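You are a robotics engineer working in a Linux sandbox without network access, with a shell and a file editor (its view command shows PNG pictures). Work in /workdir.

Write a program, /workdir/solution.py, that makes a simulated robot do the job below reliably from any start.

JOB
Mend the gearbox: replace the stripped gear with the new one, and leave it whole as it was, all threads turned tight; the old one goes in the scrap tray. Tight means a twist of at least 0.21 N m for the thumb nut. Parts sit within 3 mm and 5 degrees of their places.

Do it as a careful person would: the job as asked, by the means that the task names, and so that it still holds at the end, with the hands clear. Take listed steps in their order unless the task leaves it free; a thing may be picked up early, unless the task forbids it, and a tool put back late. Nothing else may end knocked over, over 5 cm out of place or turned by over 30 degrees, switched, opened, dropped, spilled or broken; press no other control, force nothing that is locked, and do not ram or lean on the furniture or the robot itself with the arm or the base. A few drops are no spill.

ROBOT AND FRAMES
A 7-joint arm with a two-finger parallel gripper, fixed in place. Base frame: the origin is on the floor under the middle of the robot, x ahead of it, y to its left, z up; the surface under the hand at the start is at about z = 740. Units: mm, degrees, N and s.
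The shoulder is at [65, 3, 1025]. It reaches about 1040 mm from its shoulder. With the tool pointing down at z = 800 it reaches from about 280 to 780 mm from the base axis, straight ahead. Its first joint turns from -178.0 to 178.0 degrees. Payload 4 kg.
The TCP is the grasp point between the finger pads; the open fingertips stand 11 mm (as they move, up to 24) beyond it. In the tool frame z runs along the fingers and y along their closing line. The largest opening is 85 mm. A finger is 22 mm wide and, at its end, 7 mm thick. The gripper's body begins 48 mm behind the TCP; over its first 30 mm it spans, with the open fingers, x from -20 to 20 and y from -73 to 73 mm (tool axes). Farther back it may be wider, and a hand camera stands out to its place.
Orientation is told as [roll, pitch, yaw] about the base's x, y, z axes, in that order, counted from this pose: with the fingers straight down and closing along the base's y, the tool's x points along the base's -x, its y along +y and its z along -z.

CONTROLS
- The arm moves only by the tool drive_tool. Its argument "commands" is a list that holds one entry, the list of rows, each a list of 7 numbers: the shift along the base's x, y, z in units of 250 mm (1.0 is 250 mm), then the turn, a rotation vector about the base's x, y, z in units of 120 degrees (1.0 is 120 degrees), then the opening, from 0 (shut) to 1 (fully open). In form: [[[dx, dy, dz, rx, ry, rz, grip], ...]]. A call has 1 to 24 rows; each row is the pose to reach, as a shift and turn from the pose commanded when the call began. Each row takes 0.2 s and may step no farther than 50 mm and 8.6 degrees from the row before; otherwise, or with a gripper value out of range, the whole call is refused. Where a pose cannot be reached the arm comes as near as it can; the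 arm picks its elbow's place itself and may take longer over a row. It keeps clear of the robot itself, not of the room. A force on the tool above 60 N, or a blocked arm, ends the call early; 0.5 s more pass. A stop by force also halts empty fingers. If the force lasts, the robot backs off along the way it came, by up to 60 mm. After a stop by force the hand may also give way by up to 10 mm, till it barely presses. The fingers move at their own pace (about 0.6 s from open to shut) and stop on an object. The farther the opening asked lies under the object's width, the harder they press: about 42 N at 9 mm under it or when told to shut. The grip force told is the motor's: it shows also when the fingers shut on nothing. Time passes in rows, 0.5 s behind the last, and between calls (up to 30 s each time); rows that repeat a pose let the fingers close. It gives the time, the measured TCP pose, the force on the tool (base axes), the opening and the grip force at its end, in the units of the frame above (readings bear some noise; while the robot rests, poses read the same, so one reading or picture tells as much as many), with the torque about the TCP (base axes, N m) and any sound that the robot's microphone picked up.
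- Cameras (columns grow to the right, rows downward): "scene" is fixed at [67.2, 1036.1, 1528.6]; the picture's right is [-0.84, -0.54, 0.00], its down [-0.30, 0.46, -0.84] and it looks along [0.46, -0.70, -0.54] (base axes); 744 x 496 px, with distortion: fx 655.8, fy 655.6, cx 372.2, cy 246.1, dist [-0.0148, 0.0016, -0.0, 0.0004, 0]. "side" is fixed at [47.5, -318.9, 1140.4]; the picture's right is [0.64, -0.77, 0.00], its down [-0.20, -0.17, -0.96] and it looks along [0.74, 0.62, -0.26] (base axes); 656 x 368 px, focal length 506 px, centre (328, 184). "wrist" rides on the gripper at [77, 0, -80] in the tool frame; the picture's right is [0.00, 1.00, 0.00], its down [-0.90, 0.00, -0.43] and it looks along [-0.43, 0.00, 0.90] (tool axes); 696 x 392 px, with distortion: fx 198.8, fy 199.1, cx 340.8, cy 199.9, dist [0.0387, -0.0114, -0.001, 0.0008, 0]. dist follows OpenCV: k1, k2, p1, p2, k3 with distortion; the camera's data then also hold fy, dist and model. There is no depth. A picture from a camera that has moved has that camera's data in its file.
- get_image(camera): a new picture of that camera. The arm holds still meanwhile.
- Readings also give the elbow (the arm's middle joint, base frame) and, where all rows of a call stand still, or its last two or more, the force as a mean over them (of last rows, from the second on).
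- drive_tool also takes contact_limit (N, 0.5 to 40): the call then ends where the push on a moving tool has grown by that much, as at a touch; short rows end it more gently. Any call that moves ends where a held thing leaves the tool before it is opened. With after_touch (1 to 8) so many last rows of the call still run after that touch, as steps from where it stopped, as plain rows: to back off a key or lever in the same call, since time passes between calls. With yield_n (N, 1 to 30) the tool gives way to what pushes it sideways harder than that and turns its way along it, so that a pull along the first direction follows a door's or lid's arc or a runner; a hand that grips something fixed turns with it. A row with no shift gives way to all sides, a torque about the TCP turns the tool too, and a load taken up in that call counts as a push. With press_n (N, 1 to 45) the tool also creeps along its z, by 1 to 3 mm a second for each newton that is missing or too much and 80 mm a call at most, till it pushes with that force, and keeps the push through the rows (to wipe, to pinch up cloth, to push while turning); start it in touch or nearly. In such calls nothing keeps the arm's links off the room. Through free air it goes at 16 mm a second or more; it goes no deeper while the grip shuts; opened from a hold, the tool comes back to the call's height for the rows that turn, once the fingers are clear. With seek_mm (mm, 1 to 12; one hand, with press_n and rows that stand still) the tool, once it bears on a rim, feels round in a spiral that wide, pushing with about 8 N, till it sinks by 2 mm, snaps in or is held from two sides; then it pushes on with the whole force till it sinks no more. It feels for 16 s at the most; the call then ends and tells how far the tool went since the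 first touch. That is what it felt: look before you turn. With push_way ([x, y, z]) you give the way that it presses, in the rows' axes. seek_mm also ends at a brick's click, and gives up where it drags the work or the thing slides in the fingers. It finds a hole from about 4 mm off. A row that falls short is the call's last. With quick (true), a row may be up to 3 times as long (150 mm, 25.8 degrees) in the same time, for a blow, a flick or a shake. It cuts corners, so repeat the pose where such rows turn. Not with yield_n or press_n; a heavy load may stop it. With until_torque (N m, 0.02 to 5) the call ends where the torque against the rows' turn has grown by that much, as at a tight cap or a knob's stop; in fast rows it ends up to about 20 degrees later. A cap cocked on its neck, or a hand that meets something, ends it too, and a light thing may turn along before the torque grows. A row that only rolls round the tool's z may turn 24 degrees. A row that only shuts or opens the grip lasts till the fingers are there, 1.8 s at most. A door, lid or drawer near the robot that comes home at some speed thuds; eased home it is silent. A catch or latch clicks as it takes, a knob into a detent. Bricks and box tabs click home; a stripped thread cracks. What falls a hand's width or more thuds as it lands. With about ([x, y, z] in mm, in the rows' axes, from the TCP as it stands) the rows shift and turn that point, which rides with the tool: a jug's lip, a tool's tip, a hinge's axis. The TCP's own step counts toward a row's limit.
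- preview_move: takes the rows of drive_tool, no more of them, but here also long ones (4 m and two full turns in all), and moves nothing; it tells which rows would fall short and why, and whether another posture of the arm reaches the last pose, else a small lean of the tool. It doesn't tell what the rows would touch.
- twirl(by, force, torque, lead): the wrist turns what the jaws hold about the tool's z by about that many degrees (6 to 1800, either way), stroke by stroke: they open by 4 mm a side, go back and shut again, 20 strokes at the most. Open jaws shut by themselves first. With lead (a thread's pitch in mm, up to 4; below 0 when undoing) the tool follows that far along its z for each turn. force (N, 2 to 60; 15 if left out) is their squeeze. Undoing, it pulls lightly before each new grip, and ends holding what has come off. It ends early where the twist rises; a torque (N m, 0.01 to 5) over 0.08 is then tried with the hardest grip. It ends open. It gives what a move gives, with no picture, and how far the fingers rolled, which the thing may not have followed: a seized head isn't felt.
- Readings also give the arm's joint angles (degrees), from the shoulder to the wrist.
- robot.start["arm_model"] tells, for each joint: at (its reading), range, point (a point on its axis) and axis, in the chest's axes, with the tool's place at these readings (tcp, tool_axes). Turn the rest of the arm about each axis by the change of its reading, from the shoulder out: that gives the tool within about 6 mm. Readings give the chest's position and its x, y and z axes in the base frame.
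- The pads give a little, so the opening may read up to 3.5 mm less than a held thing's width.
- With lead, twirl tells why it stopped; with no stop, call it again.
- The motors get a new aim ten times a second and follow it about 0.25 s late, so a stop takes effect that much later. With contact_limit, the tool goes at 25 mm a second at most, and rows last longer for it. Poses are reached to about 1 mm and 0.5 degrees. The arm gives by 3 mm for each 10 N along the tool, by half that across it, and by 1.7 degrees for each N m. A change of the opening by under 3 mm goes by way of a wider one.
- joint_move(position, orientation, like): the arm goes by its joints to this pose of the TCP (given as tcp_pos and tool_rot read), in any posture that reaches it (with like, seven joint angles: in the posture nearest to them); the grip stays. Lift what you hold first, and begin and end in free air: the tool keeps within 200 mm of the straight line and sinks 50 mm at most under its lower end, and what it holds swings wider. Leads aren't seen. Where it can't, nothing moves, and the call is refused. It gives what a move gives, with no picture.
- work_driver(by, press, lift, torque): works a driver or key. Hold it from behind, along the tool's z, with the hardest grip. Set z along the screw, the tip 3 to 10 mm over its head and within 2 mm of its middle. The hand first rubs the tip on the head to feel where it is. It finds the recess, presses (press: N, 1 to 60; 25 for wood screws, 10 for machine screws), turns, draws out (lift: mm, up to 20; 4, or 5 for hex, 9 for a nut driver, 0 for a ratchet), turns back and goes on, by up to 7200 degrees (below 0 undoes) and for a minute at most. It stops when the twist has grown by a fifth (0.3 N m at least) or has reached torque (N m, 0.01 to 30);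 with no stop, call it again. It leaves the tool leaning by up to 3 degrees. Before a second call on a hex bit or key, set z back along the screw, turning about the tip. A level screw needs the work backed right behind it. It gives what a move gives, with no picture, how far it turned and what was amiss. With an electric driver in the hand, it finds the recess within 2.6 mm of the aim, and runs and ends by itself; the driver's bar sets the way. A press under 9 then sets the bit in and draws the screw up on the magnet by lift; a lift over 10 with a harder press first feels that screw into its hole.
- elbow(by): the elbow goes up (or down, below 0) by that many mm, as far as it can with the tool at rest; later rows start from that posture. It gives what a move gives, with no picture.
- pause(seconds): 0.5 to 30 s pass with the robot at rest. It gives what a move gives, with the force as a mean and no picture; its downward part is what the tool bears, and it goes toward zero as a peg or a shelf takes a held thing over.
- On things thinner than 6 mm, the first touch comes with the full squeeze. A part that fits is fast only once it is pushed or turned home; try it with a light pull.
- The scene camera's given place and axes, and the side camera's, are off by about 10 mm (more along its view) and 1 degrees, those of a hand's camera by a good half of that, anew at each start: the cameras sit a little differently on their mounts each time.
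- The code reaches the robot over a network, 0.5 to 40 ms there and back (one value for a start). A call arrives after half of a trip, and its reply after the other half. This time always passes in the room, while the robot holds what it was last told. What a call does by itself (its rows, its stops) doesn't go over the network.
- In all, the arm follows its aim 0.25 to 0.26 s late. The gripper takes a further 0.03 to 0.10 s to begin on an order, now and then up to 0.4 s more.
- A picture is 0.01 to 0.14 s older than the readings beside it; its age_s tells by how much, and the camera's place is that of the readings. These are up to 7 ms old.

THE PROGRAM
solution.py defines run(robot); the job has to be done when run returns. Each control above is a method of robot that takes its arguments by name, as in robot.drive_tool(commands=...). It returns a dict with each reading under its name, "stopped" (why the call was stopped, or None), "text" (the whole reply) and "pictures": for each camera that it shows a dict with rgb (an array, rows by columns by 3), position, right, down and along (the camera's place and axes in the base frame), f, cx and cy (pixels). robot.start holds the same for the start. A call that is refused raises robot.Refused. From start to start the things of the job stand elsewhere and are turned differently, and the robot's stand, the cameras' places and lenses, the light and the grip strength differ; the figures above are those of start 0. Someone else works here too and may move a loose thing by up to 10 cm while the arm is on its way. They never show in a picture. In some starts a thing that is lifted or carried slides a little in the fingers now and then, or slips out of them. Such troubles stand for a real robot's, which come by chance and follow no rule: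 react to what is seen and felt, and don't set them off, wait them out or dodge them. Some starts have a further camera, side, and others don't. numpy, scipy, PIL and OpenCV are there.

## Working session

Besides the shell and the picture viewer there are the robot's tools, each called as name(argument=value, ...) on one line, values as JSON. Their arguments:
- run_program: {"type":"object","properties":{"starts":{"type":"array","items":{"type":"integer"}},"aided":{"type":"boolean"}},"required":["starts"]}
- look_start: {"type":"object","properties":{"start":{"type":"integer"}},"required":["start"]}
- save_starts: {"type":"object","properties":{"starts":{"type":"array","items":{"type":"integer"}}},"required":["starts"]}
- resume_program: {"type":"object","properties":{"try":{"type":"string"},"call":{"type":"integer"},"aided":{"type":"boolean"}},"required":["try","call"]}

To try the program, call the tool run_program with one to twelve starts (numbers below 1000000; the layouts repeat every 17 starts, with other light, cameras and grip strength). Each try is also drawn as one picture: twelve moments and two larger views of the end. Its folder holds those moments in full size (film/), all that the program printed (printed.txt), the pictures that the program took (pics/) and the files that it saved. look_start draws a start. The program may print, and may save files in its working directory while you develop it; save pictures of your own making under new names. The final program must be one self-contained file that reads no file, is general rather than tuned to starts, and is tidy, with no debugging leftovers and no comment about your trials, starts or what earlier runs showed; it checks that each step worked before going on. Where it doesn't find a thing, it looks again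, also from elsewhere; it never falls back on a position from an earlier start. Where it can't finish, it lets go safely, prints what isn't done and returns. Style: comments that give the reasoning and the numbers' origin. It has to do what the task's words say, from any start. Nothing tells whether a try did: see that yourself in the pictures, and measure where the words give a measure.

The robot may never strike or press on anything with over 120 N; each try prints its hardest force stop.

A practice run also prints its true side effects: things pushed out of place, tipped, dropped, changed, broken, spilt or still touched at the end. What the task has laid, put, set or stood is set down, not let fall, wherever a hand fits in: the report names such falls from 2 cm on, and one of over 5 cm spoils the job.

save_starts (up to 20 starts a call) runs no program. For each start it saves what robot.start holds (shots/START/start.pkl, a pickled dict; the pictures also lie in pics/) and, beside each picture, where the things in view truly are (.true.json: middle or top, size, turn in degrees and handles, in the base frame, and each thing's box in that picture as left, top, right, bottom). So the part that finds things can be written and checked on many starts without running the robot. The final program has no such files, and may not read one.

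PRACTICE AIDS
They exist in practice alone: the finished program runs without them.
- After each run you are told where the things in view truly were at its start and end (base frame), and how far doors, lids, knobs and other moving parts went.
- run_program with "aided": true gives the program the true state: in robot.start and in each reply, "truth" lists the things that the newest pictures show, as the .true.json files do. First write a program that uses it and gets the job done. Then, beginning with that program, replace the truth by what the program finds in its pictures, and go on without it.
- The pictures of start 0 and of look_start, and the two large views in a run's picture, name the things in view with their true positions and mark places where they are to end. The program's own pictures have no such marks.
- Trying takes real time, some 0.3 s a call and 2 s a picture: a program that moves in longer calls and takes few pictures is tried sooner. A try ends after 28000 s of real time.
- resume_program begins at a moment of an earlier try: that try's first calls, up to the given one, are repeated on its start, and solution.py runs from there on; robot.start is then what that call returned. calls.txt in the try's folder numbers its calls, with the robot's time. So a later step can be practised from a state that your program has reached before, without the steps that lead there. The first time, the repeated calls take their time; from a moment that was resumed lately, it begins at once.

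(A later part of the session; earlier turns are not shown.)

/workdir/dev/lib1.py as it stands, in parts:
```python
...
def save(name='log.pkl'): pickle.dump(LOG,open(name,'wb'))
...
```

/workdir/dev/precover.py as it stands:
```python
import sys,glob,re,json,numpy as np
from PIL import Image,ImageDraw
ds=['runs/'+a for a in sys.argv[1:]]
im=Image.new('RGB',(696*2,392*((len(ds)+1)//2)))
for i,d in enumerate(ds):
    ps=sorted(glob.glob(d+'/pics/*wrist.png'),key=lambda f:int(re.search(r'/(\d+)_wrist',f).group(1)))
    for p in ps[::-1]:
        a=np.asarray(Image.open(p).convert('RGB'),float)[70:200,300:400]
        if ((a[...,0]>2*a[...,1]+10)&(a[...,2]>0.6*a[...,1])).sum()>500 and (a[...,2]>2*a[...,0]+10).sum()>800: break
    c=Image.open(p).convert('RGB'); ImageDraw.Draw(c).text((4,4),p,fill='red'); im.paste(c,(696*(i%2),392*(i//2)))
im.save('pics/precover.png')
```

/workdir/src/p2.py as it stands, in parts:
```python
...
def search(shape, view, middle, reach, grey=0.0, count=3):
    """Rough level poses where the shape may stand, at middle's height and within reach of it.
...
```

run_program(starts=[710986,301593,843435,416447,902937,786247,954533,841314,743435,607527,49303,953247])

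```text
start 710986: the program ran to its end; ended at 967 s after 616 calls; force stops 0; side effects: none; picture: runs/017_start710986/film.png
truly, at the start (base frame, mm): new gear middle [725.0, -174.0, 758.0], turned 50.0 degrees; large gear middle [640.0, -66.0, 788.0], turned -90.0 degrees; gearbox cover middle [640.0, -40.0, 803.0], turned -90.0 degrees; thumb nut middle [640.0, 46.0, 808.0], turned -90.0 degrees; thumb nut middle [640.0, -126.0, 808.0], turned -90.0 degrees; stripped gear middle [640.0, -24.0, 776.0], turned -90.0 degrees; scrap tray top [695.0, 175.0, 755.0], turned -90.0 degrees; gearbox base middle [640.0, -40.0, 784.0], turned -90.0 degrees; gearbox kit board middle [620.0, -40.0, 751.0], turned -90.0 degrees; scrap tray middle [695.0, 175.0, 765.0], turned -90.0 degrees; drive gearbox leaflet middle [893.0, -39.0, 873.0], turned -88.0 degrees
truly, at the end (base frame, mm): new gear middle [640.0, -23.0, 776.0], turned 30.0 degrees; large gear middle [639.0, -65.0, 788.0], turned -90.0 degrees; gearbox cover middle [639.0, -40.0, 803.0], turned -90.0 degrees; thumb nut middle [640.0, 46.0, 808.0], turned 100.0 degrees; thumb nut middle [639.0, -126.0, 808.0], turned -141.0 degrees; stripped gear middle [694.0, 175.0, 762.0], turned -151.0 degrees; scrap tray top [695.0, 175.0, 755.0], turned -90.0 degrees; gearbox base middle [640.0, -40.0, 784.0], turned -90.0 degrees; gearbox kit board middle [620.0, -40.0, 751.0], turned -90.0 degrees; scrap tray middle [695.0, 175.0, 765.0], turned -90.0 degrees; drive gearbox leaflet middle [893.0, -39.0, 873.0], turned -88.0 degrees
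Setback: stopped in row 6: the held thing left the tool; the commanded pose is now the measured one
A thumb nut is tight, at 0.56 N m.
Setback: stopped in row 4: the held thing left the tool; the commanded pose is now the measured one
Setback: the thumb nut has to be laid flat first
Setback: the thumb nut has to be laid flat first
A thumb nut is tight, at 0.41 N m.
The gearbox is mended and the stripped gear lies in the scrap tray.

start 301593: the program ran to its end; ended at 898 s after 580 calls; force stops 0; side effects: none; picture: runs/017_start301593/film.png
truly, at the start (base frame, mm): new gear middle [670.0, -303.0, 758.0], turned -67.0 degrees; gear spacer middle [640.0, -116.0, 776.0], turned -90.0 degrees; small gear middle [640.0, -74.0, 788.0], turned -90.0 degrees; large gear middle [640.0, -116.0, 788.0], turned -90.0 degrees; gearbox cover middle [640.0, -90.0, 803.0], turned -90.0 degrees; thumb nut middle [640.0, -4.0, 808.0], turned -90.0 degrees; thumb nut middle [640.0, -176.0, 808.0], turned -90.0 degrees; stripped gear middle [640.0, -74.0, 776.0], turned -90.0 degrees; scrap tray top [695.0, 125.0, 755.0], turned -90.0 degrees
truly, at the end (base frame, mm): new gear middle [640.0, -74.0, 776.0], turned -90.0 degrees; gear spacer middle [640.0, -116.0, 776.0], turned -90.0 degrees; small gear middle [640.0, -74.0, 788.0], turned -90.0 degrees; large gear middle [640.0, -116.0, 788.0], turned -91.0 degrees; gearbox cover middle [640.0, -91.0, 803.0], turned -90.0 degrees; thumb nut middle [641.0, -4.0, 808.0], turned -180.0 degrees; thumb nut middle [640.0, -176.0, 808.0], turned -141.0 degrees; stripped gear middle [695.0, 125.0, 762.0], turned -95.0 degrees; scrap tray top [695.0, 125.0, 755.0], turned -90.0 degrees; gearbox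 base middle [640.0, -90.0, 784.0], turned -90.0 degrees; gearbox kit board middle [620.0, -90.0, 751.0], turned -90.0 degrees; scrap tray middle [695.0, 125.0, 765.0], turned -90.0 degrees; drive gearbox leaflet middle [885.0, -90.0, 873.0], turned -90.0 degrees
Setback: the fingers shut to 0 mm, which is not the large gear
A thumb nut is tight, at 0.54 N m.
A thumb nut is tight, at 0.48 N m.
The gearbox is mended and the stripped gear lies in the scrap tray.

start 843435: the program ran to its end; ended at 1009 s after 617 calls; force stops 0; side effects: none; picture: runs/017_start843435/film.png
truly, at the start (base frame, mm): new gear middle [708.0, -62.0, 758.0], turned 11.0 degrees; gear spacer middle [740.0, 84.0, 776.0], turned -90.0 degrees; small gear middle [740.0, 126.0, 788.0], turned -90.0 degrees; large gear middle [740.0, 84.0, 788.0], turned -90.0 degrees; gearbox cover middle [740.0, 110.0, 803.0], turned -90.0 degrees; thumb nut middle [740.0, 196.0, 808.0], turned -90.0 degrees; thumb nut middle [740.0, 24.0, 808.0], turned -90.0 degrees; stripped gear middle [740.0, 126.0, 776.0], turned -90.0 degrees; scrap tray top [795.0, 325.0, 755.0], turned -90.0 degrees
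truly, at the end (base frame, mm): new gear middle [740.0, 127.0, 776.0], turned 30.0 degrees; gear spacer middle [740.0, 85.0, 776.0], turned -90.0 degrees; small gear middle [740.0, 127.0, 788.0], turned -90.0 degrees; large gear middle [740.0, 85.0, 788.0], turned -90.0 degrees; gearbox cover middle [741.0, 110.0, 803.0], turned -90.0 degrees; thumb nut middle [740.0, 196.0, 808.0], turned -159.0 degrees; thumb nut middle [740.0, 24.0, 808.0], turned -162.0 degrees; stripped gear middle [793.0, 325.0, 762.0], turned -158.0 degrees; scrap tray top [795.0, 325.0, 755.0], turned -90.0 degrees; gearbox base middle [740.0, 110.0, 784.0], turned -90.0 degrees; gearbox kit board middle [720.0, 110.0, 751.0], turned -90.0 degrees; scrap tray middle [795.0, 325.0, 765.0], turned -90.0 degrees; drive gearbox leaflet middle [985.0, 110.0, 873.0], turned -90.0 degrees
Setback: stopped in row 7: the held thing left the tool; the commanded pose is now the measured one
Setback: the thumb nut has to be laid flat first
Setback: stopped in row 18: the held thing left the tool; the commanded pose is now the measured one
Setback: the thumb nut has to be laid flat first
A thumb nut is tight, at 0.45 N m.
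A thumb nut is tight, at 0.43 N m.
The gearbox is mended and the stripped gear lies in the scrap tray.

start 416447: the program ran to its end; ended at 897 s after 564 calls; force stops 0; side effects: none; picture: runs/017_start416447/film.png
truly, at the start (base frame, mm): new gear middle [555.0, -327.0, 758.0], turned 104.0 degrees; gear spacer middle [640.0, -215.0, 776.0], turned -90.0 degrees; small gear middle [640.0, -174.0, 788.0], turned -90.0 degrees; large gear middle [640.0, -215.0, 788.0], turned -90.0 degrees; gearbox cover middle [640.0, -190.0, 803.0], turned -90.0 degrees; thumb nut middle [640.0, -104.0, 808.0], turned -90.0 degrees; thumb nut middle [640.0, -276.0, 808.0], turned -90.0 degrees; stripped gear middle [640.0, -174.0, 776.0], turned -90.0 degrees; scrap tray top [695.0, 25.0, 755.0], turned -90.0 degrees; gearbox base middle [640.0, -190.0, 784.0], turned -90.0 degrees; gearbox kit board middle [620.0, -190.0, 751.0], turned -90.0 degrees; scrap tray middle [695.0, 25.0, 765.0], turned -90.0 degrees; drive gearbox leaflet middle [894.0, -203.0, 873.0], turned -88.0 degrees
truly, at the end (base frame, mm): new gear middle [640.0, -173.0, 776.0], turned 90.0 degrees; gear spacer middle [640.0, -215.0, 776.0], turned -90.0 degrees; small gear middle [640.0, -173.0, 788.0], turned -88.0 degrees; large gear middle [640.0, -215.0, 788.0], turned -90.0 degrees; gearbox cover middle [640.0, -190.0, 803.0], turned -90.0 degrees; thumb nut middle [640.0, -104.0, 808.0], turned 178.0 degrees; thumb nut middle [640.0, -276.0, 808.0], turned -144.0 degrees; stripped gear middle [696.0, 26.0, 762.0], turned -88.0 degrees; scrap tray top [695.0, 25.0, 755.0], turned -90.0 degrees; gearbox base middle [640.0, -190.0, 784.0], turned -90.0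 degrees; gearbox kit board middle [620.0, -190.0, 751.0], turned -90.0 degrees; scrap tray middle [695.0, 25.0, 765.0], turned -90.0 degrees; drive gearbox leaflet middle [894.0, -203.0, 873.0], turned -88.0 degrees
A thumb nut is tight, at 0.51 N m.
A thumb nut is tight, at 0.44 N m.
The gearbox is mended and the stripped gear lies in the scrap tray.

start 902937: the program ran to its end; ended at 890 s after 586 calls; force stops 0; side effects: none; picture: runs/017_start902937/film.png
truly, at the start (base frame, mm): new gear middle [696.0, -147.0, 758.0], turned -124.0 degrees; gear spacer middle [640.0, -16.0, 776.0], turned -90.0 degrees; small gear middle [640.0, 26.0, 788.0], turned -90.0 degrees; large gear middle [640.0, -16.0, 788.0], turned -90.0 degrees; gearbox cover middle [640.0, 10.0, 803.0], turned -90.0 degrees; thumb nut middle [640.0, 96.0, 808.0], turned -90.0 degrees; thumb nut middle [640.0, -76.0, 808.0], turned -90.0 degrees; stripped gear middle [640.0, 26.0, 776.0], turned -90.0 degrees; gearbox base middle [640.0, 10.0, 784.0], turned -90.0 degrees; gearbox kit board middle [620.0, 10.0, 751.0], turned -90.0 degrees
truly, at the end (base frame, mm): new gear middle [639.0, 27.0, 776.0], turned -150.0 degrees; gear spacer middle [639.0, -15.0, 776.0], turned -90.0 degrees; small gear middle [639.0, 27.0, 788.0], turned -90.0 degrees; large gear middle [639.0, -15.0, 788.0], turned -90.0 degrees; gearbox cover middle [639.0, 10.0, 803.0], turned -90.0 degrees; thumb nut middle [639.0, 96.0, 808.0], turned 179.0 degrees; thumb nut middle [639.0, -76.0, 808.0], turned 178.0 degrees; stripped gear middle [695.0, 222.0, 762.0], turned -87.0 degrees; scrap tray top [695.0, 225.0, 755.0], turned -90.0 degrees; gearbox base middle [639.0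, 10.0, 784.0], turned -90.0 degrees; gearbox kit board middle [620.0, 10.0, 751.0], turned -90.0 degrees; scrap tray middle [695.0, 225.0, 765.0], turned -90.0 degrees; drive gearbox leaflet middle [889.0, 7.0, 873.0], turned -89.0 degrees
Setback: the fingers shut to 0 mm, which is not the small gear
A thumb nut is tight, at 0.45 N m.
A thumb nut is tight, at 0.49 N m.
The gearbox is mended and the stripped gear lies in the scrap tray.

start 786247: the program ran to its end; ended at 1079 s after 675 calls; force stops 0; side effects: none; picture: runs/017_start786247/film.png
truly, at the start (base frame, mm): new gear middle [708.0, -62.0, 758.0], turned 11.0 degrees; small gear middle [740.0, 126.0, 788.0], turned -90.0 degrees; large gear middle [740.0, 84.0, 788.0], turned -90.0 degrees; gearbox cover middle [740.0, 110.0, 803.0], turned -90.0 degrees; thumb nut middle [740.0, 196.0, 808.0], turned -90.0 degrees; thumb nut middle [740.0, 24.0, 808.0], turned -90.0 degrees; stripped gear middle [740.0, 126.0, 776.0], turned -90.0 degrees; scrap tray top [795.0, 325.0, 755.0], turned -90.0 degrees
truly, at the end (base frame, mm): new gear middle [740.0, 127.0, 776.0], turned 30.0 degrees; small gear middle [740.0, 127.0, 788.0], turned -90.0 degrees; large gear middle [740.0, 85.0, 788.0], turned -90.0 degrees; gearbox cover middle [740.0, 110.0, 803.0], turned -90.0 degrees; thumb nut middle [739.0, 196.0, 808.0], turned -179.0 degrees; thumb nut middle [740.0, 24.0, 808.0], turned -180.0 degrees; stripped gear middle [794.0, 326.0, 762.0], turned -158.0 degrees; scrap tray top [795.0, 325.0, 755.0], turned -90.0 degrees; gearbox base middle [740.0, 110.0, 784.0], turned -90.0 degrees; gearbox kit board middle [720.0, 110.0, 751.0], turned -90.0 degrees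; scrap tray middle [795.0, 325.0, 765.0], turned -90.0 degrees; drive gearbox leaflet middle [985.0, 110.0, 873.0], turned -90.0 degrees
Setback: stopped in row 12: the held thing left the tool; the commanded pose is now the measured one
Setback: the fingers met something on their way to the new gear
Setback: stopped in row 11: the held thing left the tool; the commanded pose is now the measured one
Setback: the small gear stops 5 mm short of its seat
A thumb nut is tight, at 0.46 N m.
A thumb nut is tight, at 0.50 N m.
The gearbox is mended and the stripped gear lies in the scrap tray.

start 954533: the program ran to its end; ended at 975 s after 595 calls; force stops 0; side effects: none; picture: runs/017_start954533/film.png
truly, at the start (base frame, mm): new gear middle [744.0, -12.0, 758.0], turned 67.0 degrees; small gear middle [640.0, 226.0, 788.0], turned -90.0 degrees; large gear middle [640.0, 184.0, 788.0], turned -90.0 degrees; gearbox cover middle [640.0, 210.0, 803.0], turned -90.0 degrees; thumb nut middle [640.0, 296.0, 808.0], turned -90.0 degrees; thumb nut middle [640.0, 124.0, 808.0], turned -90.0 degrees; stripped gear middle [640.0, 226.0, 776.0], turned -90.0 degrees; scrap tray top [695.0, 425.0, 755.0], turned -90.0 degrees; gearbox base middle [640.0, 210.0, 784.0], turned -90.0 degrees; gearbox kit board middle [620.0, 210.0, 751.0], turned -90.0 degrees
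truly, at the end (base frame, mm): new gear middle [640.0, 227.0, 776.0], turned 90.0 degrees; small gear middle [640.0, 227.0, 788.0], turned -90.0 degrees; large gear middle [640.0, 185.0, 788.0], turned -91.0 degrees; gearbox cover middle [640.0, 210.0, 803.0], turned -90.0 degrees; thumb nut middle [640.0, 296.0, 808.0], turned 179.0 degrees; thumb nut middle [639.0, 124.0, 808.0], turned -164.0 degrees; stripped gear middle [693.0, 423.0, 762.0], turned -148.0 degrees; scrap tray top [695.0, 425.0, 755.0], turned -90.0 degrees; gearbox base middle [640.0, 210.0, 784.0], turned -90.0 degrees; gearbox kit board middle [620.0, 210.0, 751.0], turned -90.0 degrees; scrap tray middle [695.0, 425.0, 765.0], turned -90.0 degrees; drive gearbox leaflet middle [894.0, 219.0, 873.0], turned -89.0 degrees
Setback: stopped in row 11: the held thing left the tool; the commanded pose is now the measured one
Setback: the cover has left the fingers
A thumb nut is tight, at 0.42 N m.
A thumb nut is tight, at 0.44 N m.
The gearbox is mended and the stripped gear lies in the scrap tray.

start 841314: the program ran to its end; ended at 924 s after 567 calls; force stops 0; side effects: none; picture: runs/017_start841314/film.png
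truly, at the start (base frame, mm): new gear middle [792.0, -259.0, 758.0], turned 34.0 degrees; small gear middle [690.0, 26.0, 788.0], turned -90.0 degrees; large gear middle [690.0, -16.0, 788.0], turned -90.0 degrees; gearbox cover middle [690.0, 10.0, 803.0], turned -90.0 degrees; thumb nut middle [690.0, 96.0, 808.0], turned -90.0 degrees; thumb nut middle [690.0, -76.0, 808.0], turned -90.0 degrees; stripped gear middle [690.0, 26.0, 776.0], turned -90.0 degrees; scrap tray top [745.0, 225.0, 755.0], turned -90.0 degrees; gearbox kit board middle [670.0, 10.0, 751.0], turned -90.0 degrees; gearbox base middle [690.0, 10.0, 784.0], turned -90.0 degrees
truly, at the end (base frame, mm): new gear middle [689.0, 27.0, 776.0], turned 150.0 degrees; small gear middle [689.0, 27.0, 788.0], turned -90.0 degrees; large gear middle [689.0, -15.0, 788.0], turned -90.0 degrees; gearbox cover middle [690.0, 10.0, 803.0], turned -90.0 degrees; thumb nut middle [689.0, 96.0, 808.0], turned 177.0 degrees; thumb nut middle [689.0, -76.0, 808.0], turned 178.0 degrees; stripped gear middle [744.0, 224.0, 762.0], turned -163.0 degrees; scrap tray top [745.0, 225.0, 755.0], turned -90.0 degrees; gearbox base middle [689.0, 10.0, 784.0], turned -90.0 degrees; gearbox kit board middle [670.0, 10.0, 751.0], turned -90.0 degrees; scrap tray middle [745.0, 225.0, 765.0], turned -90.0 degrees; drive gearbox leaflet middle [937.0, 16.0, 873.0], turned -90.0 degrees
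A thumb nut is tight, at 0.52 N m.
A thumb nut is tight, at 0.58 N m.
The gearbox is mended and the stripped gear lies in the scrap tray.

start 743435: the program ran to its end; ended at 958 s after 633 calls; force stops 0; side effects: none; picture: runs/017_start743435/film.png
truly, at the start (base frame, mm): new gear middle [801.0, -12.0, 758.0], turned -5.0 degrees; small gear middle [690.0, -24.0, 788.0], turned -90.0 degrees; large gear middle [690.0, -65.0, 788.0], turned -90.0 degrees; gearbox cover middle [690.0, -40.0, 803.0], turned -90.0 degrees; thumb nut middle [690.0, 46.0, 808.0], turned -90.0 degrees; thumb nut middle [690.0, -126.0, 808.0], turned -90.0 degrees; stripped gear middle [690.0, -24.0, 776.0], turned -90.0 degrees; scrap tray top [745.0, 175.0, 755.0], turned -90.0 degrees; gearbox base middle [690.0, -40.0, 784.0], turned -90.0 degrees; gearbox kit board middle [670.0, -40.0, 751.0], turned -90.0 degrees
truly, at the end (base frame, mm): new gear middle [690.0, -23.0, 776.0], turned 90.0 degrees; small gear middle [690.0, -23.0, 788.0], turned -90.0 degrees; large gear middle [690.0, -65.0, 788.0], turned -91.0 degrees; gearbox cover middle [690.0, -40.0, 803.0], turned -90.0 degrees; thumb nut middle [690.0, 46.0, 808.0], turned 178.0 degrees; thumb nut middle [690.0, -126.0, 808.0], turned -144.0 degrees; stripped gear middle [745.0, 176.0, 762.0], turned -137.0 degrees; scrap tray top [745.0, 175.0, 755.0], turned -90.0 degrees; gearbox base middle [690.0, -40.0, 784.0], turned -90.0 degrees; gearbox kit board middle [670.0, -40.0, 751.0], turned -90.0 degrees; scrap tray middle [745.0, 175.0, 765.0], turned -90.0 degrees; drive gearbox leaflet middle [935.0, -40.0, 873.0], turned -90.0 degrees
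Setback: stopped in row 3: the held thing left the tool; the commanded pose is now the measured one
Setback: the fingers shut to 0 mm, which is not the large gear
Setback: stopped in row 12: the held thing left the tool; the commanded pose is now the measured one
Setback: the cover stops 6 mm short of its seat
A thumb nut is tight, at 0.61 N m.
A thumb nut is tight, at 0.51 N m.
The gearbox is mended and the stripped gear lies in the scrap tray.

start 607527: the program ran to its end; ended at 901 s after 562 calls; force stops 0; side effects: none; picture: runs/017_start607527/film.png
truly, at the start (base frame, mm): new gear middle [555.0, -327.0, 758.0], turned 104.0 degrees; small gear middle [640.0, -174.0, 788.0], turned -90.0 degrees; large gear middle [640.0, -215.0, 788.0], turned -90.0 degrees; gearbox cover middle [640.0, -190.0, 803.0], turned -90.0 degrees; thumb nut middle [640.0, -104.0, 808.0], turned -90.0 degrees; thumb nut middle [640.0, -276.0, 808.0], turned -90.0 degrees; stripped gear middle [640.0, -174.0, 776.0], turned -90.0 degrees; scrap tray top [695.0, 25.0, 755.0], turned -90.0 degrees
truly, at the end (base frame, mm): new gear middle [641.0, -173.0, 776.0], turned 90.0 degrees; small gear middle [641.0, -174.0, 788.0], turned -90.0 degrees; large gear middle [640.0, -215.0, 788.0], turned -90.0 degrees; gearbox cover middle [641.0, -190.0, 803.0], turned -90.0 degrees; thumb nut middle [641.0, -104.0, 808.0], turned -142.0 degrees; thumb nut middle [640.0, -276.0, 808.0], turned -141.0 degrees; stripped gear middle [696.0, 26.0, 762.0], turned -88.0 degrees; scrap tray top [695.0, 25.0, 755.0], turned -90.0 degrees; gearbox base middle [640.0, -190.0, 784.0], turned -90.0 degrees; gearbox kit board middle [620.0, -190.0, 751.0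], turned -90.0 degrees; scrap tray middle [695.0, 25.0, 765.0], turned -90.0 degrees; drive gearbox leaflet middle [894.0, -203.0, 873.0], turned -88.0 degrees
A thumb nut is tight, at 0.40 N m.
A thumb nut is tight, at 0.54 N m.
The gearbox is mended and the stripped gear lies in the scrap tray.

start 49303: the program ran to its end; ended at 890 s after 562 calls; force stops 0; side effects: none; picture: runs/017_start49303/film.png
truly, at the start (base frame, mm): new gear middle [742.0, -61.0, 758.0], turned -139.0 degrees; gear spacer middle [640.0, -115.0, 776.0], turned -90.0 degrees; small gear middle [640.0, -74.0, 788.0], turned -90.0 degrees; large gear middle [640.0, -115.0, 788.0], turned -90.0 degrees; gearbox cover middle [640.0, -90.0, 803.0], turned -90.0 degrees; thumb nut middle [640.0, -4.0, 808.0], turned -90.0 degrees; thumb nut middle [640.0, -176.0, 808.0], turned -90.0 degrees; stripped gear middle [640.0, -74.0, 776.0], turned -90.0 degrees; scrap tray top [695.0, 125.0, 755.0], turned -90.0 degrees; gearbox base middle [640.0, -90.0, 784.0], turned -90.0 degrees; gearbox kit board middle [620.0, -90.0, 751.0], turned -90.0 degrees
truly, at the end (base frame, mm): new gear middle [640.0, -74.0, 776.0], turned -150.0 degrees; gear spacer middle [640.0, -115.0, 776.0], turned -90.0 degrees; small gear middle [640.0, -74.0, 788.0], turned -90.0 degrees; large gear middle [640.0, -115.0, 788.0], turned -90.0 degrees; gearbox cover middle [640.0, -90.0, 803.0], turned -90.0 degrees; thumb nut middle [640.0, -4.0, 808.0], turned 180.0 degrees; thumb nut middle [640.0, -176.0, 808.0], turned -142.0 degrees; stripped gear middle [695.0, 124.0, 762.0], turned -155.0 degrees; scrap tray top [695.0, 125.0, 755.0], turned -90.0 degrees; gearbox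 base middle [640.0, -90.0, 784.0], turned -90.0 degrees; gearbox kit board middle [620.0, -90.0, 751.0], turned -90.0 degrees; scrap tray middle [695.0, 125.0, 765.0], turned -90.0 degrees; drive gearbox leaflet middle [890.0, -74.0, 873.0], turned -90.0 degrees
A thumb nut is tight, at 0.43 N m.
A thumb nut is tight, at 0.34 N m.
The gearbox is mended and the stripped gear lies in the scrap tray.

start 953247: the program ran to its end; ended at 906 s after 568 calls; force stops 0; side effects: none; picture: runs/017_start953247/film.png
truly, at the start (base frame, mm): new gear middle [692.0, -180.0, 758.0], turned 86.0 degrees; large gear middle [690.0, 34.0, 788.0], turned -90.0 degrees; gearbox cover middle [690.0, 60.0, 803.0], turned -90.0 degrees; thumb nut middle [690.0, 146.0, 808.0], turned -90.0 degrees; thumb nut middle [690.0, -26.0, 808.0], turned -90.0 degrees; stripped gear middle [690.0, 76.0, 776.0], turned -90.0 degrees; scrap tray top [745.0, 275.0, 755.0], turned -90.0 degrees; scrap tray middle [745.0, 275.0, 765.0], turned -90.0 degrees; gearbox kit board middle [670.0, 60.0, 751.0], turned -90.0 degrees; gearbox base middle [690.0, 60.0, 784.0], turned -90.0 degrees
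truly, at the end (base frame, mm): new gear middle [690.0, 77.0, 776.0], turned 90.0 degrees; large gear middle [690.0, 35.0, 788.0], turned -90.0 degrees; gearbox cover middle [690.0, 60.0, 803.0], turned -90.0 degrees; thumb nut middle [690.0, 146.0, 808.0], turned -180.0 degrees; thumb nut middle [690.0, -26.0, 808.0], turned 179.0 degrees; stripped gear middle [744.0, 274.0, 762.0], turned -160.0 degrees; scrap tray top [745.0, 275.0, 755.0], turned -90.0 degrees; gearbox base middle [690.0, 60.0, 784.0], turned -90.0 degrees; gearbox kit board middle [670.0, 60.0, 751.0], turned -90.0 degrees; scrap tray middle [745.0, 275.0, 765.0], turned -90.0 degrees; drive gearbox leaflet middle [942.0, 97.0, 873.0], turned -90.0 degrees
A thumb nut is tight, at 0.49 N m.
A thumb nut is tight, at 0.44 N m.
The gearbox is mended and the stripped gear lies in the scrap tray.
```

```bash
cd /workdir; python3 dev/precover.py 017_start710986 017_start953247; cat > dev/sheet.py <<'EOF'
import sys,glob,re
from PIL import Image,ImageDraw
d='runs/'+sys.argv[1]; a,b=int(sys.argv[2]),int(sys.argv[3]); cols=int(sys.argv[4]); W=1800//cols if cols>2 else 696; H=W*392//696
n=lambda f:int(re.search(r'/(\d+)_wrist',f).group(1))
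ps=[p for p in sorted(glob.glob(d+'/pics/*wrist.png'),key=n) if a<=n(p)<=b]
im=Image.new('RGB',(W*cols,H*((len(ps)+cols-1)//cols)))
for i,p in enumerate(ps):
    c=Image.open(p).convert('RGB').resize((W,H),Image.LANCZOS); ImageDraw.Draw(c).text((4,4),str(n(p)),fill='red'); im.paste(c,(W*(i%cols),H*(i//cols)))
im.save('pics/sheet_%s.png'%sys.argv[1]); print(len(ps))
EOF
python3 dev/sheet.py 017_start954533 195 440 8
```

```text
62
```

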